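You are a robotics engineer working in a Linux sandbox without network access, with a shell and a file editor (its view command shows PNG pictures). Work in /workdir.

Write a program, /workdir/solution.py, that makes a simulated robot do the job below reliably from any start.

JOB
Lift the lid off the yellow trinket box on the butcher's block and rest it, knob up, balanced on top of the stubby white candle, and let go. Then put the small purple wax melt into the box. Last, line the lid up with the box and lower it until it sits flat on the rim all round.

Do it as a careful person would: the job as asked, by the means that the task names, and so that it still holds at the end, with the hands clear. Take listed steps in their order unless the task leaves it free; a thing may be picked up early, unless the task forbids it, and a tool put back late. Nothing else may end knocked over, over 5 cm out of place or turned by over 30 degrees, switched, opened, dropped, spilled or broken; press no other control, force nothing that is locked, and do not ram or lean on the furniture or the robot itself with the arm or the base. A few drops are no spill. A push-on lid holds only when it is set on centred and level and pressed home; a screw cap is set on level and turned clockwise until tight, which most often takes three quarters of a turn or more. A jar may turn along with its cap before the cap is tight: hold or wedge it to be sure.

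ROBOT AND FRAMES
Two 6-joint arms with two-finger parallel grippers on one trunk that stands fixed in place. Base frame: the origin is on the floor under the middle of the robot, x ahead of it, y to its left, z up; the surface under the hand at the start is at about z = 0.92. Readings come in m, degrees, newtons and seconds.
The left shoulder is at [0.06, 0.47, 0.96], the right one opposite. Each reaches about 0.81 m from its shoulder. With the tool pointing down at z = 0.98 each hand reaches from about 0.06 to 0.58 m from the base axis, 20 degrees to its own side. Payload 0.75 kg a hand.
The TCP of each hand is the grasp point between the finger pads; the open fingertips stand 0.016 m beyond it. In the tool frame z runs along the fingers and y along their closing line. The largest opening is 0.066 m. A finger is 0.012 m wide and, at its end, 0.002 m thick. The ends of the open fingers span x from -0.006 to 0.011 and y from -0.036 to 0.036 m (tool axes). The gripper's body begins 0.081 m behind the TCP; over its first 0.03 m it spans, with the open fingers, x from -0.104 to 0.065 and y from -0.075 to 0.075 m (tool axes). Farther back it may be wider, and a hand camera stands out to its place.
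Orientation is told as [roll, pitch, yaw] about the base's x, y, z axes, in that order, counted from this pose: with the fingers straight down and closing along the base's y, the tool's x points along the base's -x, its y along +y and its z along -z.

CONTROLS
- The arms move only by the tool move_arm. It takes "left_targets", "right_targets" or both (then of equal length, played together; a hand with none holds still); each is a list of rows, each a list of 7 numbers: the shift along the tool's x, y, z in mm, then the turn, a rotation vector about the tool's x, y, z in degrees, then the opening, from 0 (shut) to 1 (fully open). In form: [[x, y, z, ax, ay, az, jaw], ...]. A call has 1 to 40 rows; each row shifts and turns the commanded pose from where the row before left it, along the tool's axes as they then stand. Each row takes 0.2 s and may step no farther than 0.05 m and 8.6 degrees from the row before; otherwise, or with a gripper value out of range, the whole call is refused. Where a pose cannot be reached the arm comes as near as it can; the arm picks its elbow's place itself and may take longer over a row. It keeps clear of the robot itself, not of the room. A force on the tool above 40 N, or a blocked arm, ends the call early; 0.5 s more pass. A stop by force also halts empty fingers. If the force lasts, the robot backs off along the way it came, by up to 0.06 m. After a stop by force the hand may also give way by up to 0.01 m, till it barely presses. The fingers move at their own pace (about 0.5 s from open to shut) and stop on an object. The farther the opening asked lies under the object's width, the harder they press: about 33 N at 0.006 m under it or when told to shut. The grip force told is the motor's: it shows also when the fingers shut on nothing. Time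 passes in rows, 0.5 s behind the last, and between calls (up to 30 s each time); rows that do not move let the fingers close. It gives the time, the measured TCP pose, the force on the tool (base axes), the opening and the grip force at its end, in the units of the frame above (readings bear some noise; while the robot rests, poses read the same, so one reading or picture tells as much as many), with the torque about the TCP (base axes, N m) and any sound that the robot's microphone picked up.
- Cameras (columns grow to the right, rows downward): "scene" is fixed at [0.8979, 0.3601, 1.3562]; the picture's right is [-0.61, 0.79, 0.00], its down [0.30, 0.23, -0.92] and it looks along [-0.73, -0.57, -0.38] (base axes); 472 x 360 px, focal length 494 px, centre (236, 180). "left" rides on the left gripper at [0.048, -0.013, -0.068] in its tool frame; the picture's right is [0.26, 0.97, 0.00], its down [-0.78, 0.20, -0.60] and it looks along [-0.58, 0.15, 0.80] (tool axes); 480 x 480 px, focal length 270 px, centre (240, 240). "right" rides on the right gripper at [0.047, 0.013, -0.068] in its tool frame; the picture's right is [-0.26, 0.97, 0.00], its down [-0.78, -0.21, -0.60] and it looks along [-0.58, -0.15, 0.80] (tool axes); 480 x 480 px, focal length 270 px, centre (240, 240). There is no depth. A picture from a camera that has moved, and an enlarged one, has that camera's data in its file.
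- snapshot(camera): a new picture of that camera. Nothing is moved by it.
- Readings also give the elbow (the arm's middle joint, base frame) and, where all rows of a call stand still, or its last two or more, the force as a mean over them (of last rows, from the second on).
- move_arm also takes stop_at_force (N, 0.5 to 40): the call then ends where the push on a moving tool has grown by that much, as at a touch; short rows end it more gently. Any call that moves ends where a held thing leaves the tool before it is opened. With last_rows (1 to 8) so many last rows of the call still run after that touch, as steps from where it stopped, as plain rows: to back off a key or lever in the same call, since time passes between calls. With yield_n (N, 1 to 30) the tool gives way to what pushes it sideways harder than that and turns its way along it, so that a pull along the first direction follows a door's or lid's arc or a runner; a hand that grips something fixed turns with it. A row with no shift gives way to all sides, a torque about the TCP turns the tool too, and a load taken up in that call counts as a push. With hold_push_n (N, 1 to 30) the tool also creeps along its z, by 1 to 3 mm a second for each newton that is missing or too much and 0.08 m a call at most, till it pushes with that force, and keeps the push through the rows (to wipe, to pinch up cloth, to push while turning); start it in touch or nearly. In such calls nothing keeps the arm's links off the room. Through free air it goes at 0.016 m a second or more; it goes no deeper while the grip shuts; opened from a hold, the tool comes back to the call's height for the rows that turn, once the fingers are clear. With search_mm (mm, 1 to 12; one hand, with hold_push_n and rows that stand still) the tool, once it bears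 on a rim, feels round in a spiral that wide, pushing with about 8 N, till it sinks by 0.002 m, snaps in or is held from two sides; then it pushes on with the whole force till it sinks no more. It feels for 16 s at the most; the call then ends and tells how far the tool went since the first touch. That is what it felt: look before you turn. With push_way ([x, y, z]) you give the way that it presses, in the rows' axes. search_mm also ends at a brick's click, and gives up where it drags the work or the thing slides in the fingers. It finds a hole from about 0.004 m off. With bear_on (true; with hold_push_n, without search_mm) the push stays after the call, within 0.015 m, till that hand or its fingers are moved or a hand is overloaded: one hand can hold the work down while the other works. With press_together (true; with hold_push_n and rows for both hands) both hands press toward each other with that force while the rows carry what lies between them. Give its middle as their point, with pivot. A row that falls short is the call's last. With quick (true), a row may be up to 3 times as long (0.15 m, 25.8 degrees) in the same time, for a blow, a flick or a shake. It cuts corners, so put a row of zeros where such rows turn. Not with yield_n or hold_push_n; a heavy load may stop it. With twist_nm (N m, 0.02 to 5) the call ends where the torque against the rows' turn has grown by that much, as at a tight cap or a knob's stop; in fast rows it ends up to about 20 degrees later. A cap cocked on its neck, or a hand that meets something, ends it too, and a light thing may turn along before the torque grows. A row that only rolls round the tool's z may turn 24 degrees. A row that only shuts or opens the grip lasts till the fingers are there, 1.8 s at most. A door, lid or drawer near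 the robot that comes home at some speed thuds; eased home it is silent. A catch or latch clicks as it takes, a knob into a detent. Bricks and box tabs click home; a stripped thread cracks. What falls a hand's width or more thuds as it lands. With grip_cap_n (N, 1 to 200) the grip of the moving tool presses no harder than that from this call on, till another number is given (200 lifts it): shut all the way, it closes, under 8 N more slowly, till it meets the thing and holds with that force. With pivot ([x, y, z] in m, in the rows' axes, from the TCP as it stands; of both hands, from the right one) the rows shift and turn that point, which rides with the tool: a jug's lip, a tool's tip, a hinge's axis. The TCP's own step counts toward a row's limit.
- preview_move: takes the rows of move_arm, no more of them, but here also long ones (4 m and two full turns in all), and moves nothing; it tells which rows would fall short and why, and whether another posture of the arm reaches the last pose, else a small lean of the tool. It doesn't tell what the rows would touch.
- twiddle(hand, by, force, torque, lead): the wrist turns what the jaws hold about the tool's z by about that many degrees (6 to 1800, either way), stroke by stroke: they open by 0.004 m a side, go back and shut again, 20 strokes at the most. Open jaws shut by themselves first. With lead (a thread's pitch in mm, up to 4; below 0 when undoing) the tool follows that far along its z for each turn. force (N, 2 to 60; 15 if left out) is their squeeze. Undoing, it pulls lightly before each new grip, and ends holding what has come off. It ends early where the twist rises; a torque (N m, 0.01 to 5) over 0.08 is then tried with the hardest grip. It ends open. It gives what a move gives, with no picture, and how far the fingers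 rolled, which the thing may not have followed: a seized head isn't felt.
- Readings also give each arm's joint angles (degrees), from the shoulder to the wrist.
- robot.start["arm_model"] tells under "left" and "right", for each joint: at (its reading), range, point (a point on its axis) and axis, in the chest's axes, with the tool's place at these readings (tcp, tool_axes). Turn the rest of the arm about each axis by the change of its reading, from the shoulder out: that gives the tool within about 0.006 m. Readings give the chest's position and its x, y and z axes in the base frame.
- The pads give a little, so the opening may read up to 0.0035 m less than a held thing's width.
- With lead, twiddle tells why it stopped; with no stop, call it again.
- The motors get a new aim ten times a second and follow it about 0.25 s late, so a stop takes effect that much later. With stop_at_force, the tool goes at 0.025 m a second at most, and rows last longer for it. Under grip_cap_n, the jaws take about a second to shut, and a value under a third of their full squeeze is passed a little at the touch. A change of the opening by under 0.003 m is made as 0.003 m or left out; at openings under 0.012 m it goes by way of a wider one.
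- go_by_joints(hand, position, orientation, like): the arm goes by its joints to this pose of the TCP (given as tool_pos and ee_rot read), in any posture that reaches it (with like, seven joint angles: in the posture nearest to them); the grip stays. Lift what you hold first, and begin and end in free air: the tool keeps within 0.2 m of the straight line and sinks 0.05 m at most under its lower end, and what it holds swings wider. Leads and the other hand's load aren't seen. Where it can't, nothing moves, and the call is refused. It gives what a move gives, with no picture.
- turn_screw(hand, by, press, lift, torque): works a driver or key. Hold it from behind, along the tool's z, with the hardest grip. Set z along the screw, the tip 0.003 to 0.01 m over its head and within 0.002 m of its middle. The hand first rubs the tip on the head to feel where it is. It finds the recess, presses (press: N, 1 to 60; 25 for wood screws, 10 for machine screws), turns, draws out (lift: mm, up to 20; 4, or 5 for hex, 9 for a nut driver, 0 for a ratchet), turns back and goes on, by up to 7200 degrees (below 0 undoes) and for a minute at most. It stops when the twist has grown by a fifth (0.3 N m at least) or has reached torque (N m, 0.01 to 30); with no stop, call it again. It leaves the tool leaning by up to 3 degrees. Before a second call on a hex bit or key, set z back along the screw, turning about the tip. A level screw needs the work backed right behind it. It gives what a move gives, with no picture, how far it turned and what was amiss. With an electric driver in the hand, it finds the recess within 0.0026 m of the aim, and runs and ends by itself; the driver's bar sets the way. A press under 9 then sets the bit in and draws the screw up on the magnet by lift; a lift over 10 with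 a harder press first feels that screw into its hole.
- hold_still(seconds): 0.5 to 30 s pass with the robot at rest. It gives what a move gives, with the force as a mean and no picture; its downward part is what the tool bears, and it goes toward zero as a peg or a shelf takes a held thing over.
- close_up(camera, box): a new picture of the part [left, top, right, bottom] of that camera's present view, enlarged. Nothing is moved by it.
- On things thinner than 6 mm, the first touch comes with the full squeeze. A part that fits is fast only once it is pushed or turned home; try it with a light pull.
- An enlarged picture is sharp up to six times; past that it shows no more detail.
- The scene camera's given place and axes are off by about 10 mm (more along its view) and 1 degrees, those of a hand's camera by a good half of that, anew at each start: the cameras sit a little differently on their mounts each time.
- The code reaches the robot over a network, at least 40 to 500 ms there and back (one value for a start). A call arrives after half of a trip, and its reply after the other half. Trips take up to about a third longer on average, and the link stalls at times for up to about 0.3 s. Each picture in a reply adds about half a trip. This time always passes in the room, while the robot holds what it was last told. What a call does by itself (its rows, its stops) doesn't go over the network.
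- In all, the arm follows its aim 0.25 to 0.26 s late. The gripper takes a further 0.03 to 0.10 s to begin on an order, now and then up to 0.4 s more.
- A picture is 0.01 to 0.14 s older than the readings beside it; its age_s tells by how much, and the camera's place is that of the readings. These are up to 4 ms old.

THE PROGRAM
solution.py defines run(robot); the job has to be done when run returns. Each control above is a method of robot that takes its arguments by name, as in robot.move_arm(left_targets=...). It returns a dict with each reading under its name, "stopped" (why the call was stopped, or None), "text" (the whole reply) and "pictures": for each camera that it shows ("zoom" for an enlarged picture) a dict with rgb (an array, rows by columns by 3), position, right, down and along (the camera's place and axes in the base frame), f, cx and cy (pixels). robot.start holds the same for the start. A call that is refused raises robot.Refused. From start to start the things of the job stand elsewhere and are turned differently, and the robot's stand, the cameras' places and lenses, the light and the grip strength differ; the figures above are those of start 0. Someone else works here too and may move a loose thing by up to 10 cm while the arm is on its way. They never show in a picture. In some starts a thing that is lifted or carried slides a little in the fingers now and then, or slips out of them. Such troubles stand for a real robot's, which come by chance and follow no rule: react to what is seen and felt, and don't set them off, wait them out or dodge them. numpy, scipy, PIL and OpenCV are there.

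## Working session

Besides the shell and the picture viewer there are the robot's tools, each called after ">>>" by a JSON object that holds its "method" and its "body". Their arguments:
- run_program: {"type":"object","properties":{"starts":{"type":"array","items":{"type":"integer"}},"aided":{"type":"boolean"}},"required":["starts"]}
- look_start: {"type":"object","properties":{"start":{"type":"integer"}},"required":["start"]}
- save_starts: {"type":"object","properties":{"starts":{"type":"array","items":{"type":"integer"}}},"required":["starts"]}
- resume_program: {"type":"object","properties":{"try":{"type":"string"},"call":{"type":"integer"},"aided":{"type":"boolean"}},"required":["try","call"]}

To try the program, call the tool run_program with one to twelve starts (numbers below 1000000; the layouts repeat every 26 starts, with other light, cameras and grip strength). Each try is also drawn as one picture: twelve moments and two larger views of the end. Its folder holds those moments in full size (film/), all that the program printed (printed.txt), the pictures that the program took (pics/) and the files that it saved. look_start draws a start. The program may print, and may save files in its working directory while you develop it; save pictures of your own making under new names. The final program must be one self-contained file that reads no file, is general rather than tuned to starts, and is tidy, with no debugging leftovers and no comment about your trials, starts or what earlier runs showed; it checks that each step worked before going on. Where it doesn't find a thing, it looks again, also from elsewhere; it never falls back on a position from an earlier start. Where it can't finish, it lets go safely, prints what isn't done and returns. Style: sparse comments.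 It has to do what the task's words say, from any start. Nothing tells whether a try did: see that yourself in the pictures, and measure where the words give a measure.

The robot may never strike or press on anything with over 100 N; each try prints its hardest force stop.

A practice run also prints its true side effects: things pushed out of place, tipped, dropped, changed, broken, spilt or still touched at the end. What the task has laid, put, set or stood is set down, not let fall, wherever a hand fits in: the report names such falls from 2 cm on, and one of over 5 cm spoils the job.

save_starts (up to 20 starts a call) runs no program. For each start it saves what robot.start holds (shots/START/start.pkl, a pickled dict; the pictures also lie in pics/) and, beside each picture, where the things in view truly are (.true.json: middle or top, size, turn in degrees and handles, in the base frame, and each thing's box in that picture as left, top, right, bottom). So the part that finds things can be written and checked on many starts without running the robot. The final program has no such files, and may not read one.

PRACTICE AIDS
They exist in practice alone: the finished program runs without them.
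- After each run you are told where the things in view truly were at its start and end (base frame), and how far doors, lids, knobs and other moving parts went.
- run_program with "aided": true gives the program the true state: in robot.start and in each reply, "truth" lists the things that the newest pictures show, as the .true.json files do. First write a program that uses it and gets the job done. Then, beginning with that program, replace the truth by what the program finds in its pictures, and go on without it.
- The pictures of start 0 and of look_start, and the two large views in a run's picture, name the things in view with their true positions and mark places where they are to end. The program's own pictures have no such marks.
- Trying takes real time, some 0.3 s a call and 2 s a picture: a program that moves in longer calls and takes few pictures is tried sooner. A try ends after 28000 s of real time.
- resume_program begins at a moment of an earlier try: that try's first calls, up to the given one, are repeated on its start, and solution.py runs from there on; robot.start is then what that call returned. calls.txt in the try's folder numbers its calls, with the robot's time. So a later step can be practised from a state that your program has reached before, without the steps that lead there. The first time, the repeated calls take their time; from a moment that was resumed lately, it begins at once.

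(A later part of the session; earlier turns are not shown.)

```bash
cd /workdir && cat src/s3_shapes.py src/s4_fit.py src/wrap.py; cat dev/n.sh; ./mk.sh src/wrap.py
```

```text
# ---------------------------------------------------------------- shapes

class Solid:
    """A convex part of a thing or of the robot, given in mm."""

    def __init__(self, points, colour=None):
        points = np.asarray(points) * MM
        hull = ConvexHull(points)
        self.points, self.colour = points[hull.vertices], colour
        self.planes = np.unique(hull.equations.round(5), axis=0)
        self.sides = points[hull.simplices[:, [0, 1, 1, 2, 2, 0]].reshape(-1, 2)]

    @lru_cache(None)
    def skin(self, spacing):
        points = np.vstack([np.linspace(a, b, 2 + int(norm(b - a) / spacing)) for a, b in self.sides])
        return points[np.unique((points / spacing * 2).round(), axis=0, return_index=True)[1]]

    def crossing(self, eye, points, margin):
        """For sight lines through the points: where they enter the solid (1 is the point itself), or inf."""
        rate = (points - eye) @ self.planes[:, :3].T
        t = (margin - self.planes[:, :3] @ eye - self.planes[:, 3]) / np.where(rate == 0, 1e-12, rate)
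        enter, leave = np.where(rate < 0, t, -np.inf).max(1), np.where(rate >= 0, t, np.inf).min(1)
        return np.where((enter < leave) & (leave > 0), enter, np.inf)


class Turned(Solid):
    """A profile of (radius, height) swept round a rectangle with half sides `core`; open above if it has a wall."""

    def __init__(self, profile, colour, core=(0, 0), base=0, wall=0):
        angle = (np.arange(24) + 0.5) * np.pi / 12
        around = np.c_[np.cos(angle), np.sin(angle)]
        rings = [np.c_[np.sign(around) * core + r * around, np.full(24, base + z)] for r, z in profile]
        super().__init__(np.vstack(rings), colour)
        self.core, self.radius, self.wall = np.array(core) * MM, max(r for r, _ in profile) * MM, wall * MM
        self.low, self.high = self.points[:, 2].min(), self.points[:, 2].max()

    def sideways(self, points):
        d = np.abs(points[..., :2]) - self.core
        return norm(np.maximum(d, 0), axis=-1) + np.minimum(d.max(-1), 0) - self.radius

    def distance(self, points):
        """How far the points are from the solid and from the space beneath it."""
        side, level = self.sideways(points), points[:, 2] - self.high
        if self.wall:
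            side = np.maximum(side, -side - self.wall)
        return np.hypot(np.maximum(side, 0), np.maximum(level, 0)) + np.minimum(np.maximum(side, level), 0)

    def crossing(self, eye, points, margin):
        enter = super().crossing(eye, points, margin)
        if self.wall:
            mouth = eye + (points - eye) * ((self.high - eye[2]) / (points[:, 2:] - eye[2] + 1e-12))
            enter[np.maximum(self.sideways(mouth), self.sideways(points)) < -self.wall - margin] = np.inf
        return enter


def rounded(radius, low, high, edge):
    angle = np.linspace(0, np.pi / 2, 5)
    r, z = radius - edge + edge * np.cos(angle), edge * np.sin(angle) - edge
    return list(zip(r, low - z)) + list(zip(r, high + z))


def corners(x, y, z):
    return [[a, b, c] for a in x for b in y for c in z]


def ramp(value, low, high):
    return np.clip((value - low) / (high - low), 0, 1)


def yellow(rgb):
    r, g, b = np.moveaxis(rgb, -1, 0)
    hue = (g - b) / np.maximum(r - b, 1)
    bright = ramp(hue, 0.56, 0.68) * ramp(g - b, 25, 55) * ramp(g - r, 25, 10)
    deep = ramp(hue, 0.36, 0.46) * ramp(b / np.maximum(g, 1), 0.42, 0.26) * ramp(r, 25, 50) * ramp(g - r, 0, -8)
    return np.maximum(bright, deep)


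def purple(rgb):
    r, g, b = np.moveaxis(rgb, -1, 0)
    return ramp((np.minimum(r, b) - g) / (rgb.max(-1) + 60), 0.03, 0.08)


def white(rgb):
    r, g, b = np.moveaxis(rgb, -1, 0)
    top = rgb.max(-1)
    return ramp(rgb.min(-1) / (top + 1), 0.5, 0.72) * ramp(top, 70, 120) * ramp(g - (r + b) / 2, -7, -2)


def brown(rgb):
    return ramp(rgb[..., 1], 150, 110) * ramp(rgb[..., 0] - rgb[..., 2], 2, 12) * (1 - yellow(rgb))


def lid_parts(base):
    """Slab, knob and stem, counted from the underside of the plug."""
    return [Turned(rounded(6, 5.4, 18.8, 5.1), yellow, (61.4, 34.2), base),
            Turned(rounded(8.6, 28, 35, 3.4), brown, base=base),
            Turned([(3.8, 18.8), (3.8, 29)], brown, base=base)]


BOX = Turned([(10, 0), (14.4, 4.5), (14.4, 39), (13.4, 40)], yellow, (50.3, 23), wall=4.5)
CANDLE = Turned([(18.9, 0), (18.9, 82.6), (18.2, 84.3), (16.5, 85)], white)
MELT = Turned([(14.5, 0), (16.8, 12.4), (15.8, 13.5)], purple)
MELT_UPTURNED = Turned([(15.8, 0), (16.8, 1.1), (14.5, 13.5)], purple)
LID_SEAT, BOX_FLOOR = 35 * MM, 5 * MM

FINGERTIP, PAD_MIDDLE = 16 * MM, 2.5 * MM
FINGER = np.array(corners((-2.5, 7.5), (0, 2), [16]) + corners((-7, 12), (0, 9), [0])
                  + corners((-20, 22), (3, 24), [-40]) + corners((-24, 26), (6, 28), (-56, -78)))
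FINGERS = [(k, Solid(FINGER * [1, k, 1])) for k in (1, -1)]
CAMERA = np.array(corners((45, 66), (-25, -4), (-83, -74)) + corners((50, 58), (-25, -4), (-90, -67))
                  + corners([25], (-14, 0), (-90, -80)))
HOUSING = [Solid(corners(*spans)) for spans in (((-32, 28), (-76, 76), (-102, -77)),
                                                ((-40, 32), (-32, 32), (-225, -100)),
                                                ((-112, -30), (-35, 35), (-140, -90)))]
PALM = {side: HOUSING + [Solid(CAMERA * [1, k, 1])] for side, k in zip(SIDES, (1, -1))}
LIMB = Solid(corners((-40, 40), (-40, 40), (-30, 330)))
FINGER_SKIN = [(k, finger.skin(5 * MM)) for k, finger in FINGERS]
PALM_SKIN = {side: np.vstack([part.skin(12 * MM) for part in PALM[side]]) for side in SIDES}


def finger_points(width):
    return np.vstack([skin + [0, k * width / 2, 0] for k, skin in FINGER_SKIN])


def arm_solids(chain, T, width):
    elbow, wrist, _ = chain.bends(T)
    across = direction(chain.bearing(wrist) + np.pi / 2, 0)
    limbs = [(LIMB, axes_pose([across, np.cross(b - a, across), b - a], a))
             for a, b in ((elbow, wrist), (chain.shoulder, elbow))]
    fingers = [(finger, T @ standing(0, k * width / 2, 0)) for k, finger in FINGERS]
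    return fingers + [(part, T) for part in PALM[chain.side]] + limbs


def clearance(points, solids):
    return min((solid.distance(apply(inv(T), points)).min() for solid, T in solids), default=1.0)


class Thing:
    """Something on the table, or riding on its carrier: a hand or another thing.

    `freedom`: how far its pose may be off (mm, degrees). `grasp`: pad and fingertip heights, jaw gaps (mm).
    """

    def __init__(self, name, parts, freedom, grasp=(0, 0, 0, 0, 0)):
        self.name, self.parts = name, parts
        self.freedom = np.maximum(np.array(freedom) * ([MM] * 3 + [DEG] * 3), 1e-5)
        self.pinch, self.tips, self.width, self.gape, self.release = np.array(grasp) * MM
        self.carrier = self.local = self.last = None

    @property
    def body(self):
        return self.parts[0]

    @property
    def T(self):
        if self.carrier is None:
            return self.local
        return None if self.carrier.T is None else self.carrier.T @ self.local

    def put(self, T, carrier=None):
        self.carrier, self.local = carrier, inv(carrier.T) @ T if carrier else T

    def solids(self, T=None):
        return [(part, self.T if T is None else T) for part in self.parts]

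    @property
    def centre(self):
        return apply(self.T, UP * (self.body.low + self.body.high) / 2)

    def grip(self, heading, lean):
        """The tool's pose in the thing's frame for a pinch across its axis."""
        depth = FINGERTIP - (self.pinch - self.tips - 5 * MM * np.sin(lean)) / np.cos(lean)
        return tool_pose(UP * self.pinch, heading, lean) @ standing(-PAD_MIDDLE, 0, -depth)


# ---------------------------------------------------------------- finding things

def hull_pixels(view, solid, T):
    """The solid's corners that lie on its outline in that view, in order, and their pixels."""
    points = apply(T, solid.points)
    if view.project(points)[1].min() < 0.008:
        points = apply(T, np.linspace(solid.sides[:, 0], solid.sides[:, 1], 9).reshape(-1, 3))
    pixels, depth = view.project(points)
    points, pixels = points[depth > 0.008], pixels[depth > 0.008]
    if len(points) < 4:
        return points[:0], pixels[:0]
    ring = cv2.convexHull(pixels.astype(np.float32), returnPoints=False).ravel()
    return points[np.r_[ring, ring[0]]], pixels[np.r_[ring, ring[0]]]


def silhouette(view, solids):
    mask = np.zeros(view.rgb.shape[:2], np.uint8)
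    for solid, T in solids:
        pixels = hull_pixels(view, solid, T)[1]
        if len(pixels):
            cv2.fillConvexPoly(mask, np.clip(pixels, -3e4, 3e4).round().astype(np.int32), 1)
    return cv2.dilate(mask, np.ones((5, 5))) > 0


def outline(view, solid, T, spacing):
    """Points along the solid's outline in that view, with their pixels and outward normals."""
    points, pixels = hull_pixels(view, solid, T)
    if not len(points):
        return points, pixels, pixels
    along = np.r_[0, np.cumsum(norm(np.diff(points, axis=0), axis=1) + 1e-9)]
    at = np.arange(spacing / 2, along[-1], spacing)
    spots = np.column_stack([np.interp(at, along, points[:, k]) for k in range(3)])
    edge = np.diff(pixels, axis=0)[np.searchsorted(along, at) - 1]
    return spots, view.project(spots)[0], edge[:, ::-1] * [1, -1] / (norm(edge, axis=1, keepdims=True) + 1e-9)


def visible(eye, spots, solids, colour):
    """Which spots are neither hidden nor seen against something of their own colour."""
    seen = np.ones(len(spots), bool)
    for solid, T in solids:
        local = inv(T)
        t = solid.crossing(apply(local, eye), apply(local, spots), 1.0 * MM if solid.colour else 2.0 * MM)
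        seen &= np.isinf(t) if solid.colour is colour else t > 1
    return seen


def sample(image, pixels):
    pixels = pixels.astype(np.float32)
    return cv2.remap(image, pixels[..., 0], pixels[..., 1], cv2.INTER_LINEAR, borderMode=cv2.BORDER_REPLICATE) * 1.0


def edges(view, solid, T, others, reach):
    """Outline points: the offset (m) to the best edge nearby, its strength, and whether they lie on an edge."""
    spacing = max(1.2 * MM, np.ptp(solid.points, axis=0).max() / 45)
    spots, pixels, normals = outline(view, solid, T, spacing)
    keep = view.inside(pixels, 4)
    if keep.any():
        keep[keep] = visible(view.T[:3, 3], spots[keep], others, solid.colour)
    if keep.sum() < 4:
        return None
    spots, pixels, normals = spots[keep], pixels[keep], normals[keep]
    scale = view.f / view.project(spots)[1]
    noise = np.hypot(0.4 * MM, 0.6 / scale)
    step = np.maximum(0.5 / scale, max(reach / 14, 0.25 * MM))[:, None]
    k = np.arange(-26, 27)
    across = normals[:, None, ::-1] * [1, -1]
    lines = pixels[:, None] + normals[:, None] * (k * step * scale[:, None])[..., None]
    rgb = np.mean([sample(view.rgb, lines + across * side) for side in (-1.2, 0, 1.2)], axis=0)
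    tone = np.sqrt(rgb + 8)
    contrast = norm(tone[:, 4:] + tone[:, 3:-1] - tone[:, 1:-3] - tone[:, :-4], axis=-1)[:, 4:-4] / 2
    member = uniform_filter1d(solid.colour(rgb), 5, axis=1)
    falls = np.maximum(member[:, 2:-10] - member[:, 10:-2], 0)
    strength = contrast / (contrast + 2) * (0.15 + falls)
    offset = k[6:-6] * step
    score = strength * np.exp(-0.5 * (offset / np.maximum(reach * 0.7, 2 * step)) ** 2)
    best = score.argmax(1)[:, None]
    peak = score ** 4 * (np.abs(np.arange(score.shape[1]) - best) <= 3) + 1e-12
    crest = (contrast >= np.roll(contrast, 1, 1)) & (contrast >= np.roll(contrast, -1, 1))
    off = np.abs(offset) / noise[:, None]
    hit = (contrast * crest * (off < 2.2)).max(1) > np.maximum(0.8, 0.6 * (contrast * (off < 6.6)).max(1))
    return (spots, pixels, normals, noise, (peak * offset).sum(1) / peak.sum(1),
            np.take_along_axis(strength, best, 1).ravel(), hit)


class Fit:
    """Pose of a thing from its outlines in several views.

    `cover` is how many outline points should show its place along the least seen direction,
    `quality` the share of them that lie on a real edge.
    """

    def __init__(self, parts, guess, views, others, freedom, reach):
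        self.parts, self.T = parts, guess
        hiders = [view.robot_solids() + others for view in views]
        for width in [w * MM for w in (14, 14, 11, 9, 9, 6, 6, 4, 4, 2.5, 2.5, 1.5, 1, 1) if w <= reach]:
            rows = [self.measure(view, part, width, around + [(p, self.T) for p in parts if p is not part])
                    for view, around in zip(views, hiders) for part in parts]
            J, offset, weight, hit = (np.concatenate(column) for column in zip(*rows))
            A = np.diag(1 / freedom ** 2) + J.T @ (J * weight[:, None])
            self.T = nudged(self.T, np.linalg.solve(A, gap(self.T, guess) / freedom ** 2 + J.T @ (weight * offset)))
        way = J[:, :3][:, freedom[:3] > MM]
        expected = way.T @ way
        self.error = np.sqrt(np.diag(np.linalg.inv(A)))
        self.cover = eigvalsh(expected)[0]
        self.quality = eigvalsh(way[hit].T @ way[hit], expected + 3 * np.eye(len(expected)))[0]

    def measure(self, view, solid, reach, hiders):
        found = edges(view, solid, self.T, hiders, reach)
        if found is None:
            return np.zeros((0, 6)), np.zeros(0), np.zeros(0), np.zeros(0, bool)
        spots, pixels, normals, noise, offset, strength, hit = found
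        way = np.c_[normals, -((pixels - view.centre) * normals).sum(1) / view.f] @ view.T[:3, :3].T
        way /= norm(way, axis=1, keepdims=True)
        weight = strength / noise ** 2 / (1 + (offset / np.maximum(0.6 * reach, noise)) ** 2) ** 2 / 4
        return np.c_[way, np.cross(spots - self.T[:3, 3], way)], offset, weight, hit


def candidates(thing, views, others, levels, count=3):
    """The upright poses on those levels at which the views show most of the thing's colour."""
    body, step = thing.body, 4 * MM
    evidence = []
    for view in views:
        vote = 2 * body.colour(cv2.GaussianBlur(view.rgb, (0, 0), 1).astype(np.float32)) - 1
        vote[silhouette(view, view.robot_solids())] = 0
        for solid, T in others:
            vote[silhouette(view, [(solid, T)]) & ((vote > 0) == (solid.colour is body.colour))] = 0
        evidence.append(vote)
    grid = np.dstack(np.meshgrid(*[np.arange(-20, 21) * step] * 2, [0])).reshape(41, 41, 3)
    found = []
    for level in levels:
        heights = level + body.low + (body.high - body.low) * np.array([0.1, 0.37, 0.63, 0.9])
        total = sum(view.on_plane(vote, z, step)[0] for view, vote in zip(views, evidence) for z in heights)
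        for yaw in np.arange(0, np.pi, 10 * DEG) if body.core.any() else [0]:
            side = body.sideways(grid @ rot(UP * yaw))
            score = cv2.filter2D(total, -1, (side < 0).astype(np.float32), borderType=cv2.BORDER_CONSTANT)
            for _ in range(count):
                _, best, _, spot = cv2.minMaxLoc(score)
                found.append((best, standing(*(AREA[0] + np.array(spot) * step), level, yaw)))
                cv2.circle(score, spot, 10, -1e9, -1)
    poses = []
    for score, T in sorted(found, key=lambda item: -item[0]):
        if score > 0 and len(poses) < count and all(norm(gap(T, other)[:3]) > 0.017 for other in poses):
            poses.append(T)
    return poses


def clutter_map(views):
    """Heights over the table, on a 2 mm grid, below which no view looks through to the wood."""
    step, details = 2 * MM, []
    for view in views:
        grey = cv2.GaussianBlur(np.log(view.rgb.mean(axis=2, dtype=np.float32) + 10), (0, 0), 0.8)
        flat = cv2.GaussianBlur(view.on_plane(grey, TABLE, step)[0], (0, 0), 0.8)
        detail = (flat - cv2.GaussianBlur(flat, (0, 0), 2.5)) * cv2.erode((flat > 2).astype(np.uint8), np.ones((17, 17)))
        details.append(detail / np.sqrt(cv2.blur(detail ** 2, (7, 7)).clip(0) + 1e-5))
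    energy = [np.sqrt(cv2.blur(d * d, (11, 11)).clip(0)) for d in details]
    bare = [np.zeros(d.shape, np.uint8) for d in details]
    for i, j in zip(*np.triu_indices(len(views), 1)):
        if views[i].camera != views[j].camera:
            alike = cv2.blur(details[i] * details[j], (11, 11)) > 0.7 * energy[i] * energy[j] + 0.02
            bare[i] |= alike
            bare[j] |= alike
    bare = [cv2.erode(cv2.medianBlur(mask, 15), np.ones((3, 3))) for mask in bare]
    height, filled = np.zeros(bare[0].shape, np.float32), np.ones(bare[0].shape, bool)
    for z in np.arange(1, 11) * 0.01:
        for view, mask in zip(views, bare):
            k = 1 - z / (view.T[2, 3] - TABLE)
            shrink = np.c_[np.eye(2) * k, (view.T[:2, 3] - AREA[0]) / step * (1 - k)]
            filled &= cv2.warpAffine(mask, shrink, mask.shape[::-1], flags=cv2.INTER_NEAREST) == 0
        height[filled] = z
    return cv2.dilate(height, np.ones((5, 5)))


# ---- dev wrapper
import pickle, time, traceback
class Rec:
    def __init__(self, robot):
        self._r = robot; self.start = robot.start; self.Refused = robot.Refused; self.n = 0; self.t = 0
        self._f = open('log.pkl', 'wb'); self._put('start', {}, robot.start)
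    def _put(self, name, kw, r):
        pickle.dump((name, kw, r), self._f); self._f.flush()
    def __getattr__(self, name):
        def call(**kw):
            r = getattr(self._r, name)(**kw)
            self.n += 1; self.t = r.get('time_s', self.t)
            self._put(name, kw, r)
            return r
        return call
_notes = None
_rec = None
def say(*a):
    print('[%d %.0fs]' % (getattr(_rec, 'n', 0), getattr(_rec, 't', 0)), *a, file=_notes, flush=True)
def _f(v, d=1): return '(' + ' '.join('%.*f' % (d, x) for x in v) + ')'
def _pose(T): return _f(T[:3, 3] / MM) + ' yaw %.1f tilt %.1f' % (yaw_of(T) / DEG, tilt_of(T) / DEG)
_track = Bench.track
def _tracked(self, thing, views, freedom):
    fit = _track(self, thing, views, freedom)
    d = gap(thing.T, fit.T)
    say('   fit %-8s q %.2f cov %3.0f n%d' % (thing.name + '*' * (thing.carrier in self.arms), fit.quality, fit.cover, len(views)), _pose(fit.T), 'd', _f(d[:3] / MM), _f(d[3:] / DEG), 'err', _f(fit.error[:3] / MM), _f(fit.error[3:] / DEG))
    return fit
Bench.track = _tracked
def _dump(name):
    f = getattr(Bench, name)
    def g(self, *a, **k):
        first = _rec.n
        before = {t.name: t.T for t in self.things}
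        try:
            return f(self, *a, **k)
        finally:
            arm = a[0] if name != 'look_over' else self.arms[0]
            needed = a[1] if name == 'check' else a[1:]
            slack = [(v.camera, v.given, v.slack) for v in self.rig.views[-3:]]
            pickle.dump(dict(first=first, last=_rec.n, x=self.rig.x, slack=slack, side=arm.side, needed=[t.name for t in needed],
                             before=before, after={t.name: t.T for t in self.things}, load=arm.load.name if arm.load else None,
                             hands={a.side: (a.q, a.width) for a in self.arms}), _checks)
            _checks.flush()
    setattr(Bench, name, g)
_dump('check'); _dump('glance'); _dump('look_over')
def _trace(cls, name, after=None):
    f = getattr(cls, name)
    def g(self, *a, **k):
        t = time.process_time()
        try:
            r = f(self, *a, **k)
        except Exception as e:
            say(name, 'raised', repr(e)); raise
        say(name, '%.1fs' % (time.process_time() - t), after(self, r, *a, **k) if after else '')
        return r
    setattr(cls, name, g)
def _plan(job, p, thing, base):
    A, B = thing.T @ p.grip, spot_of(p.site) @ p.grip
    h = lambda T: wrap(np.arctan2(T[1, 1], T[0, 1]) - np.pi / 2 - p.arm.chain.bearing(T[:3, 3])) / DEG
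    return '%s %s c%.1f L%.0f h%.0f>%.0f' % (thing.name, p.arm.side, p.cost, lean_of(A) / DEG, h(A), h(B)) + ' to ' + _pose(spot_of(p.site))
_trace(Job, 'choose', _plan)
_trace(Bench, 'search', lambda j, r, t, *a: '%s q %.2f cov %.0f %s' % (t.name, r.quality, r.cover, _pose(r.T)) if r else t.name + ' none')
_trace(Job, 'recover')
_trace(Job, 'pick', lambda j, r, arm, *a: 'width %.1f' % (arm.width / MM))
_trace(Job, 'place', lambda j, r, *a: 'RESULT ' + '; '.join('%s on %s %s' % (t.name, t.carrier.name, _pose(t.local)) for t in j.things if t.carrier))
_trace(Arm, 'lower', lambda a, r, goal, *_: 'off ' + _f(gap(goal, a.T)[:3] / MM) + _f(gap(goal, a.T)[3:] / DEG))
_trace(Arm, 'touch_down', lambda a, r, goal, *_: 'off ' + _f(gap(goal, a.T)[:3] / MM) + _f(gap(goal, a.T)[3:] / DEG))
_trace(Arm, 'set_jaws', lambda a, r, w: '%s to %.0f: %.1f at ' % (a.side, w / MM, a.width / MM) + _f(a.T[:3, 3] / MM))
_run = run
def run(robot):
    global _notes, _rec, _checks
    _checks = open('checks.pkl', 'wb')
    _notes = open('notes.txt', 'w')
    _rec = Rec(robot)
    _run(_rec)
#!/bin/bash
# compact notes: n.sh run [from to]
grep -v -E "^\[[0-9]+ [0-9]+s\] (recover [0-9])" runs/$1/notes.txt | awk -v a=${2:-0} -v b=${3:-9999} '{n=substr($1,2)+0; if(n>=a&&n<=b) print}' | sed -e 's/ err .*//' -e 's/ [0-9]*s\]/]/' -e 's/  */ /g' | grep -v -E "fit .* cov [0-9] " | cut -c1-190
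```

>>> {"method": "run_program", "body": {"starts": [5,25,0,8]}}

```text
start 5: the program ran to its end; ended at 224 s after 135 calls; force stops 0; side effects: none; picture: runs/012_start5/film.png
truly, at the start (base frame, m): trinket box lid middle [0.54, 0.13, 0.972], turned 0.0 degrees; stubby candle middle [0.578, 0.224, 0.962], turned 97.0 degrees; lavender wax melt middle [0.352, -0.047, 0.927], turned 72.0 degrees; yellow trinket box middle [0.54, 0.13, 0.94], turned 0.0 degrees
truly, at the end (base frame, m): trinket box lid middle [0.541, 0.13, 0.972], turned 0.0 degrees; stubby candle middle [0.578, 0.224, 0.963], turned 97.0 degrees; yellow trinket box middle [0.54, 0.13, 0.94], turned 0.0 degrees
truly, parts that move: left block drawer slides from 0 (shut) to 343 (open) mm: 0 at the start, 0 to 0 on the way, 0 at the end
Done.

start 25: the program ran to its end; ended at 230 s after 153 calls; force stops 0; side effects: none; picture: runs/012_start25/film.png
truly, at the start (base frame, m): trinket box lid middle [0.54, 0.08, 0.972], turned 0.0 degrees; stubby candle middle [0.427, 0.149, 0.962], turned 108.0 degrees; lavender wax melt middle [0.369, 0.023, 0.927], turned 54.0 degrees; yellow trinket box middle [0.54, 0.08, 0.94], turned 0.0 degrees
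truly, at the end (base frame, m): trinket box lid middle [0.541, 0.078, 0.972], turned 1.0 degrees; stubby candle middle [0.427, 0.149, 0.963], turned 108.0 degrees; yellow trinket box middle [0.54, 0.08, 0.94], turned 0.0 degrees
truly, parts that move: left block drawer slides from 0 (shut) to 343 (open) mm: 0 at the start, 0 to 0 on the way, 0 at the end
Setback: not where it was expected: wax melt.
Done.

start 0: the program ran to its end; ended at 252 s after 150 calls; force stops 0; side effects: none; picture: runs/012_start0/film.png
truly, at the start (base frame, m): trinket box lid middle [0.54, -0.12, 0.972], turned 0.0 degrees; stubby candle middle [0.385, 0.004, 0.962], turned 115.0 degrees; lavender wax melt middle [0.355, -0.094, 0.927], turned 100.0 degrees; yellow trinket box middle [0.54, -0.12, 0.94], turned 0.0 degrees
truly, at the end (base frame, m): trinket box lid middle [0.54, -0.119, 0.972], turned -1.0 degrees; stubby candle middle [0.385, 0.004, 0.963], turned 115.0 degrees; lavender wax melt middle [0.539, -0.113, 0.932], turned 130.0 degrees; yellow trinket box middle [0.54, -0.12, 0.94], turned 0.0 degrees
Setback: not where it was expected: wax melt.
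Done.

start 8: the program ran to its end; ended at 247 s after 136 calls; force stops 0; side effects: none; picture: runs/012_start8/film.png
truly, at the start (base frame, m): trinket box lid middle [0.49, 0.03, 0.972], turned 0.0 degrees; stubby candle middle [0.497, 0.243, 0.962], turned 56.0 degrees; lavender wax melt middle [0.481, -0.147, 0.927], turned 81.0 degrees; yellow trinket box middle [0.49, 0.03, 0.94], turned 0.0 degrees
truly, at the end (base frame, m): trinket box lid middle [0.491, 0.028, 0.972], turned 0.0 degrees; stubby candle middle [0.497, 0.243, 0.963], turned 56.0 degrees; yellow trinket box middle [0.49, 0.03, 0.94], turned 0.0 degrees
truly, parts that move: left block drawer slides from 0 (shut) to 343 (open) mm: 0 at the start, 0 to 0 on the way, 0 at the end
Done.
```

View /workdir/runs/012_start5/film.png

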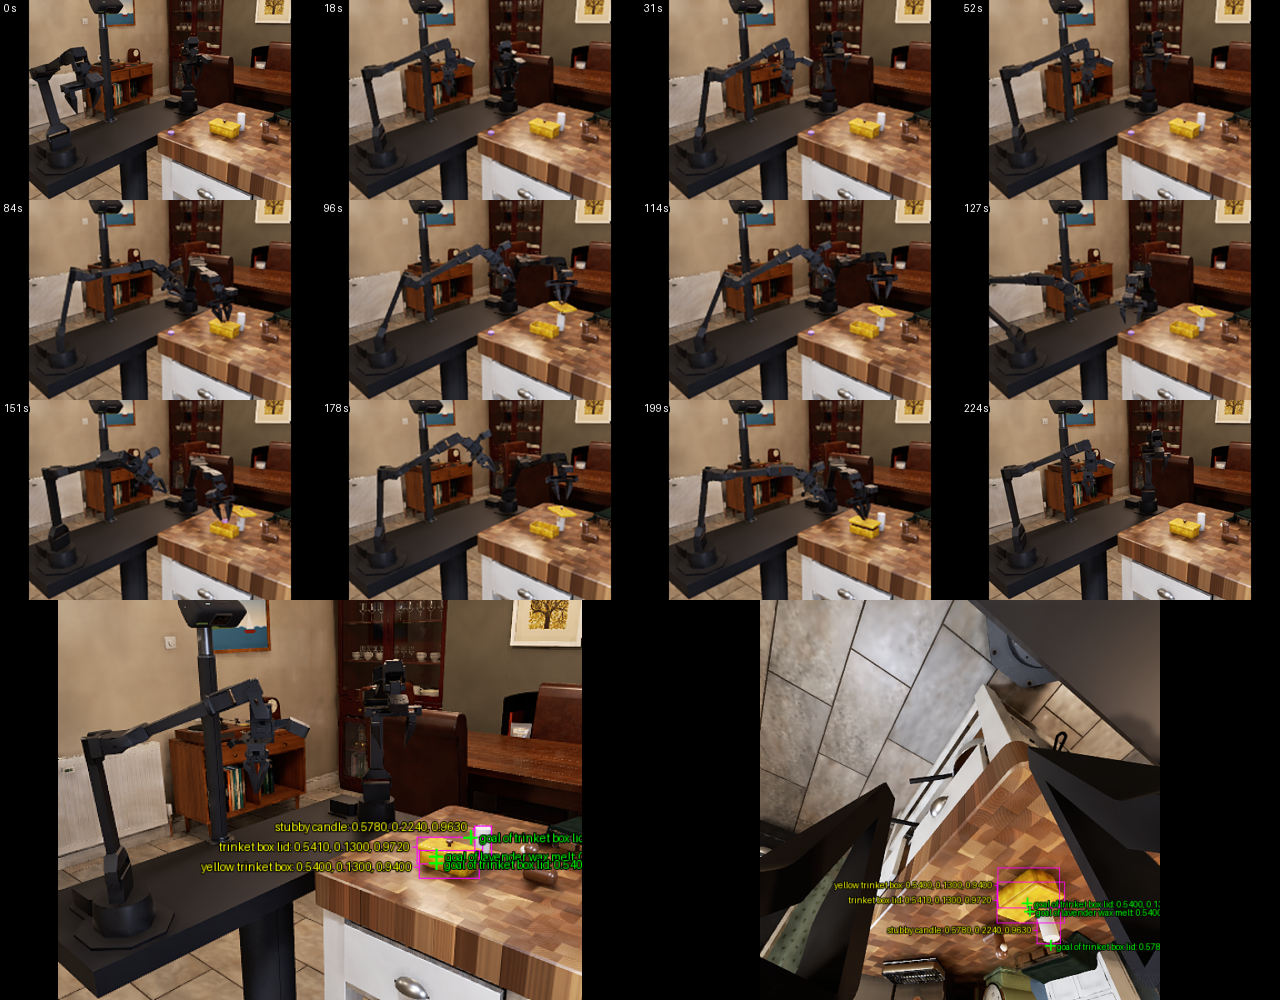

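```bash
cd /workdir && dev/n.sh 012_start25
```

```text
[31] search 1.2s closed box q 0.97 cov 824 (541.0 79.5 920.0) yaw -0.3 tilt 0.0
[31] search 0.7s candle q 0.93 cov 415 (428.1 148.9 920.0) yaw 0.0 tilt 0.0
[31] search 0.5s wax melt q 0.84 cov 204 (369.9 23.3 919.9) yaw 0.0 tilt 0.0
[31] choose 10.6s lid left c24.7 L30 h-21>41 to (428.1 148.9 1005.0) yaw 59.7 tilt 0.0
[36] fit box q 0.93 cov 50 n3 (541.4 79.0 920.0) yaw 0.2 tilt 0.0 d (0.4 -0.4 0.0) (0.0 0.0 0.5)
[36] fit lid q 0.91 cov 76 n3 (541.2 79.4 955.1) yaw 0.0 tilt 0.5 d (0.2 -0.1 0.1) (0.5 -0.1 0.3)
[42] lower 0.0s off (-0.6 -0.4 0.5)(-0.2 0.0 0.1)
[43] fit lid q 0.85 cov 17 n1 (541.1 79.6 955.0) yaw -0.0 tilt 0.3 d (-0.1 0.2 -0.1) (-0.2 0.1 -0.0)
[45] set_jaws 0.0s left to 0: 16.7 at (539.1 80.2 995.6)
[46] pick 0.9s width 16.7
[52] fit box q 0.73 cov 42 n3 (541.8 79.8 920.0) yaw -0.5 tilt 0.0 d (0.8 0.4 -0.0) (0.0 -0.0 -0.2)
[52] fit candle q 0.73 cov 45 n3 (429.0 149.1 920.0) yaw 0.0 tilt 0.0 d (0.9 0.2 0.0) (0.0 0.0 0.0)
[52] fit lid* q 0.91 cov 31 n3 (428.3 145.9 1030.8) yaw 59.8 tilt 0.2 d (-0.2 -0.4 -0.1) (-0.0 -0.3 0.2)
[55] lower 0.0s off (-0.5 -0.3 -0.9)(-0.1 0.3 -0.2)
[58] fit box q 0.72 cov 34 n3 (541.7 79.5 920.0) yaw -0.4 tilt 0.0 d (0.8 0.0 -0.0) (0.0 0.0 -0.1)
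[58] fit candle q 0.77 cov 33 n3 (429.1 148.9 920.0) yaw 0.0 tilt 0.0 d (0.1 -0.1 0.0) (0.0 0.0 0.0)
[58] fit lid* q 0.85 cov 23 n3 (428.3 148.1 1012.0) yaw 59.5 tilt 0.4 d (-0.1 -0.3 0.1) (-0.0 0.1 -0.0)
[58] lower 0.0s off (-0.6 -0.8 1.0)(-0.1 0.4 -0.2)
[59] touch_down 0.0s off (0.6 0.1 0.0)(0.0 -0.1 -0.2)
[61] set_jaws 0.0s left to 36: 35.6 at (428.6 149.8 1046.2)
[65] fit box q 0.74 cov 38 n3 (541.6 78.8 920.0) yaw -0.3 tilt 0.0 d (0.6 -0.7 -0.0) (0.0 0.0 -0.1)
[65] fit candle q 0.80 cov 25 n3 (429.2 148.7 920.0) yaw 0.0 tilt 0.0 d (0.1 -0.3 0.0) (0.0 0.0 0.0)
[65] fit lid q 0.90 cov 61 n3 (430.2 149.4 1005.2) yaw 59.7 tilt 0.2 d (0.5 0.3 0.2) (0.1 -0.2 0.1)
[65] place 2.4s RESULT lid on candle (1.0 0.7 85.2) yaw 59.7 tilt 0.2
[65] choose 0.6s wax melt left c12.5 L25 h85>-22 to (567.6 74.6 927.9) yaw -89.9 tilt 10.0
[70] fit box q 0.78 cov 33 n3 (542.0 78.4 920.0) yaw -0.2 tilt 0.0 d (1.0 -1.0 0.0) (0.0 -0.0 0.1)
[70] fit candle q 0.78 cov 18 n3 (429.4 148.4 920.0) yaw 0.0 tilt 0.0 d (0.2 -0.3 0.0) (0.0 0.0 0.0)
[70] fit lid q 0.74 cov 12 n3 (430.7 149.1 1005.1) yaw 59.4 tilt 0.1 d (0.5 -0.3 -0.2) (-0.2 0.2 -0.3)
[70] fit wax melt q 0.01 cov 56 n3 (369.5 23.3 920.2) yaw 0.0 tilt 0.0 d (-0.4 -0.0 0.3) (0.0 0.0 0.0)
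[70] pick raised Setback('not where it was expected: wax melt')
[79] fit box q 0.82 cov 52 n3 (542.5 78.1 920.0) yaw -0.7 tilt 0.0 d (1.5 -1.4 0.0) (0.0 -0.0 -0.4)
[79] fit candle q 0.88 cov 32 n3 (429.5 148.0 920.0) yaw 0.0 tilt 0.0 d (0.4 -0.6 0.0) (0.0 0.0 0.0)
[79] fit lid q 0.89 cov 60 n3 (430.6 148.6 1005.2) yaw 59.4 tilt 0.1 d (0.4 -0.8 -0.0) (-0.1 0.3 -0.3)
[79] search 0.5s wax melt q 0.78 cov 60 (336.8 -23.7 920.0) yaw -0.0 tilt 0.0
[79] choose 0.8s wax melt left c11.3 L25 h16>-22 to (567.6 74.6 927.9) yaw -15.7 tilt 10.0
[84] fit box q 0.54 cov 15 n3 (542.7 77.8 920.0) yaw -0.4 tilt 0.0 d (1.7 -1.7 0.0) (0.0 0.0 -0.1)
[84] fit wax melt q 0.95 cov 72 n3 (336.8 -23.7 920.0) yaw -0.0 tilt 0.0 d (0.0 -0.1 -0.0) (0.0 0.0 0.0)
[88] lower 0.0s off (0.5 0.2 -0.2)(-0.0 -0.0 -0.0)
[89] fit wax melt q 0.81 cov 20 n1 (336.2 -23.5 920.0) yaw -0.0 tilt 0.0 d (-0.7 0.3 -0.0) (0.0 0.0 0.0)
[91] set_jaws 0.0s left to 0: 32.8 at (336.6 -22.4 939.9)
[92] pick 1.1s width 32.8
[99] fit box q 0.88 cov 79 n3 (541.8 77.6 920.0) yaw -0.8 tilt 0.0 d (0.9 -1.8 -0.0) (0.0 0.0 -0.5)
[99] fit wax melt* q 0.84 cov 27 n3 (567.4 74.3 975.4) yaw -15.8 tilt 9.7 d (-0.1 -0.7 0.5) (0.0 0.0 0.0)
[102] lower 0.0s off (-0.1 -0.1 0.3)(0.1 0.2 -0.1)
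[105] fit box q 0.73 cov 73 n3 (542.0 77.3 920.0) yaw -0.3 tilt 0.0 d (0.2 -0.3 -0.0) (0.0 0.0 0.4)
[109] lower 0.0s off (0.7 1.0 -0.7)(0.4 -0.3 0.2)
[111] touch_down 0.0s off (0.1 -0.9 -0.1)(-0.4 -0.2 0.1)
[113] set_jaws 0.0s left to 41: 40.9 at (565.8 70.9 947.4)
[117] fit box q 0.88 cov 83 n3 (542.3 77.5 920.0) yaw -0.6 tilt 0.0 d (0.3 0.2 -0.0) (0.0 0.0 -0.3)
[117] fit candle q -0.00 cov -0 n3 (429.0 148.6 920.0) yaw 0.0 tilt 0.0 d (-0.1 -0.0 0.0) (0.0 0.0 0.0)
[117] fit wax melt q 0.80 cov 28 n3 (568.1 71.2 925.0) yaw -15.7 tilt 0.0 d (-0.6 -0.2 0.0) (0.0 0.0 0.0)
[117] place 2.9s RESULT lid on candle (1.0 0.7 85.2) yaw 59.7 tilt 0.2; wax melt on box (25.8 -6.0 5.0) yaw -15.0 tilt 0.0
[117] choose 0.3s lid left c4.0 L30 h56>-7 to (542.3 77.5 955.0) yaw -0.6 tilt 0.0
[123] fit box q 0.82 cov 43 n3 (542.4 77.2 920.0) yaw -0.3 tilt 0.0 d (0.1 -0.3 -0.0) (0.0 -0.0 0.4)
[123] fit candle q 0.79 cov 16 n3 (429.7 148.0 920.0) yaw 0.0 tilt 0.0 d (0.5 -0.6 0.0) (0.0 0.0 0.0)
[123] fit lid q 0.84 cov 59 n3 (431.1 148.5 1005.3) yaw 59.4 tilt 0.3 d (0.9 -0.9 0.1) (-0.1 -0.2 -0.3)
[127] lower 0.0s off (-1.0 0.0 0.8)(-0.2 -0.1 0.1)
[128] fit lid q 0.79 cov 12 n1 (430.7 148.7 1005.4) yaw 59.3 tilt 0.5 d (-0.3 0.2 0.0) (0.0 -0.1 -0.1)
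[130] set_jaws 0.0s left to 0: 16.7 at (427.0 148.3 1046.4)
[131] pick 1.3s width 16.7
[136] fit box q 0.95 cov 55 n3 (542.3 76.4 920.0) yaw 0.4 tilt 0.0 d (-0.1 -1.1 -0.0) (0.0 0.0 1.0)
[136] fit lid* q 0.82 cov 45 n3 (543.3 79.3 973.0) yaw -0.7 tilt 1.3 d (-0.1 0.1 0.2) (0.6 0.2 -0.1)
[136] fit wax melt q 0.76 cov 16 n3 (568.2 70.6 925.1) yaw -14.6 tilt 0.0 d (0.0 -0.0 0.1) (0.0 0.0 0.0)
[138] lower 0.0s off (-0.6 -0.8 -0.5)(-0.0 -0.0 0.2)
[141] fit box q 0.92 cov 60 n3 (542.2 76.5 920.0) yaw 0.3 tilt 0.0 d (-0.0 0.0 -0.0) (0.0 0.0 -0.1)
[141] fit lid* q 0.77 cov 41 n3 (541.9 75.5 962.6) yaw 0.4 tilt 0.1 d (0.1 -0.3 0.0) (-0.1 0.1 -0.2)
[142] lower 0.0s off (0.1 -0.2 1.2)(-0.1 -0.0 -0.0)
[144] touch_down 0.0s off (0.9 -0.2 0.5)(-0.2 -0.4 -0.1)
[146] set_jaws 0.0s left to 36: 35.6 at (540.6 78.8 996.4)
[150] fit box q 0.94 cov 44 n3 (542.2 76.3 920.0) yaw 0.5 tilt 0.0 d (0.0 -0.2 0.0) (0.0 0.0 0.2)
[150] fit lid q 0.91 cov 71 n3 (542.8 76.2 955.2) yaw 0.4 tilt 0.4 d (-0.6 0.0 0.2) (0.3 -0.2 0.1)
[150] place 3.3s RESULT lid on box (0.5 -0.1 35.2) yaw -0.2 tilt 0.4; wax melt on box (25.8 -6.0 5.0) yaw -15.0 tilt 0.0
```

>>> {"method": "run_program", "body": {"starts": [17,18,2,3,4,9,11,15,6,14,16,20]}}

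```text
start 17: the program ran to its end; ended at 221 s after 139 calls; force stops 0; side effects: none; picture: runs/013_start17/film.png
truly, at the start (base frame, m): trinket box lid middle [0.49, 0.03, 0.972], turned 0.0 degrees; stubby candle middle [0.592, 0.109, 0.962], turned 180.0 degrees; lavender wax melt middle [0.346, -0.131, 0.927], turned -101.0 degrees; yellow trinket box middle [0.49, 0.03, 0.94], turned 0.0 degrees; dog figurine middle [0.684, 0.09, 0.966], turned 0.0 degrees
truly, at the end (base frame, m): trinket box lid middle [0.491, 0.029, 0.972], turned 0.0 degrees; stubby candle middle [0.592, 0.109, 0.963], turned 179.0 degrees; yellow trinket box middle [0.49, 0.03, 0.94], turned 0.0 degrees
truly, parts that move: left block drawer slides from 0 (shut) to 343 (open) mm: 0 at the start, 0 to 0 on the way, 0 at the end; espresso mode dial turns from 0 (shut) to 120 (open) degrees: 0 at the start, 0 to 0 on the way, 0 at the end; group lock lever turns from 0 (shut) to 80 (open) degrees: 0.3 at the start, 0.3 to 0.3 on the way, 0.3 at the end; scale needle turns from -80 (shut) to 420 (open) degrees: 0 at the start, 0 to 0 on the way, 0 at the end
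Done.

start 18: the program ran to its end; ended at 247 s after 138 calls; force stops 0; side effects: none; picture: runs/013_start18/film.png
truly, at the start (base frame, m): trinket box lid middle [0.49, 0.08, 0.972], turned 0.0 degrees; stubby candle middle [0.492, 0.197, 0.962], turned 78.0 degrees; lavender wax melt middle [0.316, 0.018, 0.927], turned -142.0 degrees; yellow trinket box middle [0.49, 0.08, 0.94], turned 0.0 degrees; dog figurine middle [0.684, 0.14, 0.966], turned 0.0 degrees
truly, at the end (base frame, m): trinket box lid middle [0.491, 0.08, 0.972], turned 0.0 degrees; stubby candle middle [0.492, 0.197, 0.963], turned 78.0 degrees; yellow trinket box middle [0.49, 0.08, 0.94], turned 0.0 degrees
truly, parts that move: left block drawer slides from 0 (shut) to 343 (open) mm: 0 at the start, 0 to 0 on the way, 0 at the end
Done.

start 2: the program ran to its end; ended at 186 s after 134 calls; force stops 0; side effects: none; picture: runs/013_start2/film.png
truly, at the start (base frame, m): trinket box lid middle [0.49, 0.03, 0.972], turned 0.0 degrees; stubby candle middle [0.584, 0.136, 0.962], turned -115.0 degrees; lavender wax melt middle [0.368, 0.019, 0.927], turned 64.0 degrees; yellow trinket box middle [0.49, 0.03, 0.94], turned 0.0 degrees; dog figurine middle [0.684, 0.09, 0.966], turned 0.0 degrees; flapjack middle [0.674, 0.334, 0.937], turned -15.0 degrees
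truly, at the end (base frame, m): trinket box lid middle [0.49, 0.028, 0.972], turned 0.0 degrees; stubby candle middle [0.584, 0.136, 0.963], turned -115.0 degrees; yellow trinket box middle [0.49, 0.03, 0.94], turned 0.0 degrees
truly, parts that move: left block drawer slides from 0 (shut) to 343 (open) mm: 0 at the start, 0 to 0 on the way, 0 at the end; espresso mode dial turns from 0 (shut) to 120 (open) degrees: 0 at the start, 0 to 0 on the way, 0 at the end
Done.

start 3: the program ran to its end; ended at 211 s after 137 calls; force stops 0; side effects: none; picture: runs/013_start3/film.png
truly, at the start (base frame, m): trinket box lid middle [0.54, -0.12, 0.972], turned 0.0 degrees; stubby candle middle [0.442, -0.006, 0.962], turned -165.0 degrees; lavender wax melt middle [0.323, -0.099, 0.927], turned 28.0 degrees; yellow trinket box middle [0.54, -0.12, 0.94], turned 0.0 degrees
truly, at the end (base frame, m): trinket box lid middle [0.541, -0.119, 0.972], turned 1.0 degrees; stubby candle middle [0.442, -0.006, 0.963], turned -166.0 degrees; yellow trinket box middle [0.54, -0.12, 0.94], turned 0.0 degrees
Done.

start 4: the program ran to its end; ended at 251 s after 134 calls; force stops 0; side effects: none; picture: runs/013_start4/film.png
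truly, at the start (base frame, m): trinket box lid middle [0.54, 0.08, 0.972], turned 0.0 degrees; stubby candle middle [0.527, 0.328, 0.962], turned -25.0 degrees; lavender wax melt middle [0.349, -0.011, 0.927], turned 6.0 degrees; yellow trinket box middle [0.54, 0.08, 0.94], turned 0.0 degrees
truly, at the end (base frame, m): trinket box lid middle [0.542, 0.078, 0.972], turned 0.0 degrees; stubby candle middle [0.527, 0.328, 0.963], turned -25.0 degrees; yellow trinket box middle [0.54, 0.08, 0.94], turned 0.0 degrees
truly, parts that move: left block drawer slides from 0 (shut) to 343 (open) mm: 0 at the start, 0 to 0 on the way, 0 at the end
Done.

start 9: the program ran to its end; ended at 200 s after 139 calls; force stops 0; side effects: none; picture: runs/013_start9/film.png
truly, at the start (base frame, m): trinket box lid middle [0.54, 0.08, 0.972], turned 0.0 degrees; stubby candle middle [0.597, 0.277, 0.962], turned -108.0 degrees; lavender wax melt middle [0.36, -0.059, 0.927], turned 78.0 degrees; yellow trinket box middle [0.54, 0.08, 0.94], turned 0.0 degrees
truly, at the end (base frame, m): trinket box lid middle [0.542, 0.079, 0.972], turned 1.0 degrees; stubby candle middle [0.597, 0.277, 0.963], turned -108.0 degrees; yellow trinket box middle [0.54, 0.08, 0.94], turned 0.0 degrees
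truly, parts that move: left block drawer slides from 0 (shut) to 343 (open) mm: 0 at the start, 0 to 0 on the way, 0 at the end
Done.

start 11: the program ran to its end; ended at 218 s after 136 calls; force stops 0; side effects: none; picture: runs/013_start11/film.png
truly, at the start (base frame, m): trinket box lid middle [0.49, 0.03, 0.972], turned 0.0 degrees; stubby candle middle [0.457, 0.284, 0.962], turned -1.0 degrees; lavender wax melt middle [0.496, -0.093, 0.927], turned -64.0 degrees; yellow trinket box middle [0.49, 0.03, 0.94], turned 0.0 degrees
truly, at the end (base frame, m): trinket box lid middle [0.489, 0.028, 0.972], turned 0.0 degrees; stubby candle middle [0.457, 0.284, 0.963], turned -1.0 degrees; yellow trinket box middle [0.489, 0.03, 0.94], turned 0.0 degrees
truly, parts that move: left block drawer slides from 0 (shut) to 343 (open) mm: 0 at the start, 0 to 0 on the way, 0 at the end
Done.

start 15: the program ran to its end; ended at 209 s after 141 calls; force stops 0; side effects: none; picture: runs/013_start15/film.png
truly, at the start (base frame, m): trinket box lid middle [0.49, 0.03, 0.972], turned 0.0 degrees; stubby candle middle [0.479, 0.264, 0.962], turned 98.0 degrees; lavender wax melt middle [0.478, -0.081, 0.927], turned 106.0 degrees; yellow trinket box middle [0.49, 0.03, 0.94], turned 0.0 degrees
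truly, at the end (base frame, m): trinket box lid middle [0.491, 0.03, 0.972], turned 1.0 degrees; stubby candle middle [0.479, 0.264, 0.963], turned 98.0 degrees; yellow trinket box middle [0.49, 0.03, 0.94], turned 0.0 degrees
truly, parts that move: left block drawer slides from 0 (shut) to 343 (open) mm: 0 at the start, 0 to 0 on the way, 0 at the end
Done.

start 6: the program ran to its end; ended at 232 s after 171 calls; force stops 0; side effects: none; picture: runs/013_start6/film.png
truly, at the start (base frame, m): trinket box lid middle [0.54, 0.08, 0.972], turned 0.0 degrees; stubby candle middle [0.611, 0.251, 0.962], turned -118.0 degrees; lavender wax melt middle [0.421, 0.041, 0.927], turned 73.0 degrees; yellow trinket box middle [0.54, 0.08, 0.94], turned 0.0 degrees
truly, at the end (base frame, m): trinket box lid middle [0.54, 0.079, 0.972], turned 0.0 degrees; stubby candle middle [0.611, 0.251, 0.963], turned -118.0 degrees; yellow trinket box middle [0.54, 0.08, 0.94], turned 0.0 degrees
truly, parts that move: left block drawer slides from 0 (shut) to 343 (open) mm: 0 at the start, 0 to 0 on the way, 0 at the end; scale cradle slides from -3 (shut) to 18 (open) mm: 0 at the start, 0 to 0 on the way, 0 at the end
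Setback: not where it was expected: wax melt.
Done.

start 14: the program ran to its end; ended at 227 s after 150 calls; force stops 0; side effects: none; picture: runs/013_start14/film.png
truly, at the start (base frame, m): trinket box lid middle [0.54, 0.13, 0.972], turned 0.0 degrees; stubby candle middle [0.449, 0.364, 0.962], turned 13.0 degrees; lavender wax melt middle [0.355, -0.038, 0.927], turned 26.0 degrees; yellow trinket box middle [0.54, 0.13, 0.94], turned 0.0 degrees
truly, at the end (base frame, m): trinket box lid middle [0.54, 0.129, 0.972], turned 0.0 degrees; stubby candle middle [0.449, 0.364, 0.963], turned 13.0 degrees; yellow trinket box middle [0.54, 0.13, 0.94], turned 0.0 degrees
truly, parts that move: left block drawer slides from 0 (shut) to 343 (open) mm: 0 at the start, 0 to 0 on the way, 0 at the end
Setback: not where it was expected: wax melt.
Done.

start 16: the program ran to its end; ended at 228 s after 139 calls; force stops 0; side effects: none; picture: runs/013_start16/film.png
truly, at the start (base frame, m): trinket box lid middle [0.49, 0.08, 0.972], turned 0.0 degrees; stubby candle middle [0.387, 0.191, 0.962], turned -79.0 degrees; lavender wax melt middle [0.343, 0.022, 0.927], turned 54.0 degrees; yellow trinket box middle [0.49, 0.08, 0.94], turned 0.0 degrees; dog figurine middle [0.684, 0.14, 0.966], turned 0.0 degrees
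truly, at the end (base frame, m): trinket box lid middle [0.491, 0.08, 0.972], turned 0.0 degrees; stubby candle middle [0.387, 0.191, 0.963], turned -79.0 degrees; yellow trinket box middle [0.49, 0.08, 0.94], turned 0.0 degrees
truly, parts that move: left block drawer slides from 0 (shut) to 343 (open) mm: 0 at the start, 0 to 0 on the way, 0 at the end
Done.

start 20: the program ran to its end; ended at 227 s after 150 calls; force stops 0; side effects: none; picture: runs/013_start20/film.png
truly, at the start (base frame, m): trinket box lid middle [0.54, 0.08, 0.972], turned 0.0 degrees; stubby candle middle [0.435, 0.207, 0.962], turned -35.0 degrees; lavender wax melt middle [0.415, -0.103, 0.927], turned 9.0 degrees; yellow trinket box middle [0.54, 0.08, 0.94], turned 0.0 degrees
truly, at the end (base frame, m): trinket box lid middle [0.54, 0.079, 0.972], turned 0.0 degrees; stubby candle middle [0.435, 0.207, 0.963], turned -35.0 degrees; yellow trinket box middle [0.54, 0.08, 0.94], turned 0.0 degrees
truly, parts that move: left block drawer slides from 0 (shut) to 343 (open) mm: 0 at the start, 0 to 0 on the way, 0 at the end
Setback: not where it was expected: wax melt.
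Done.
```

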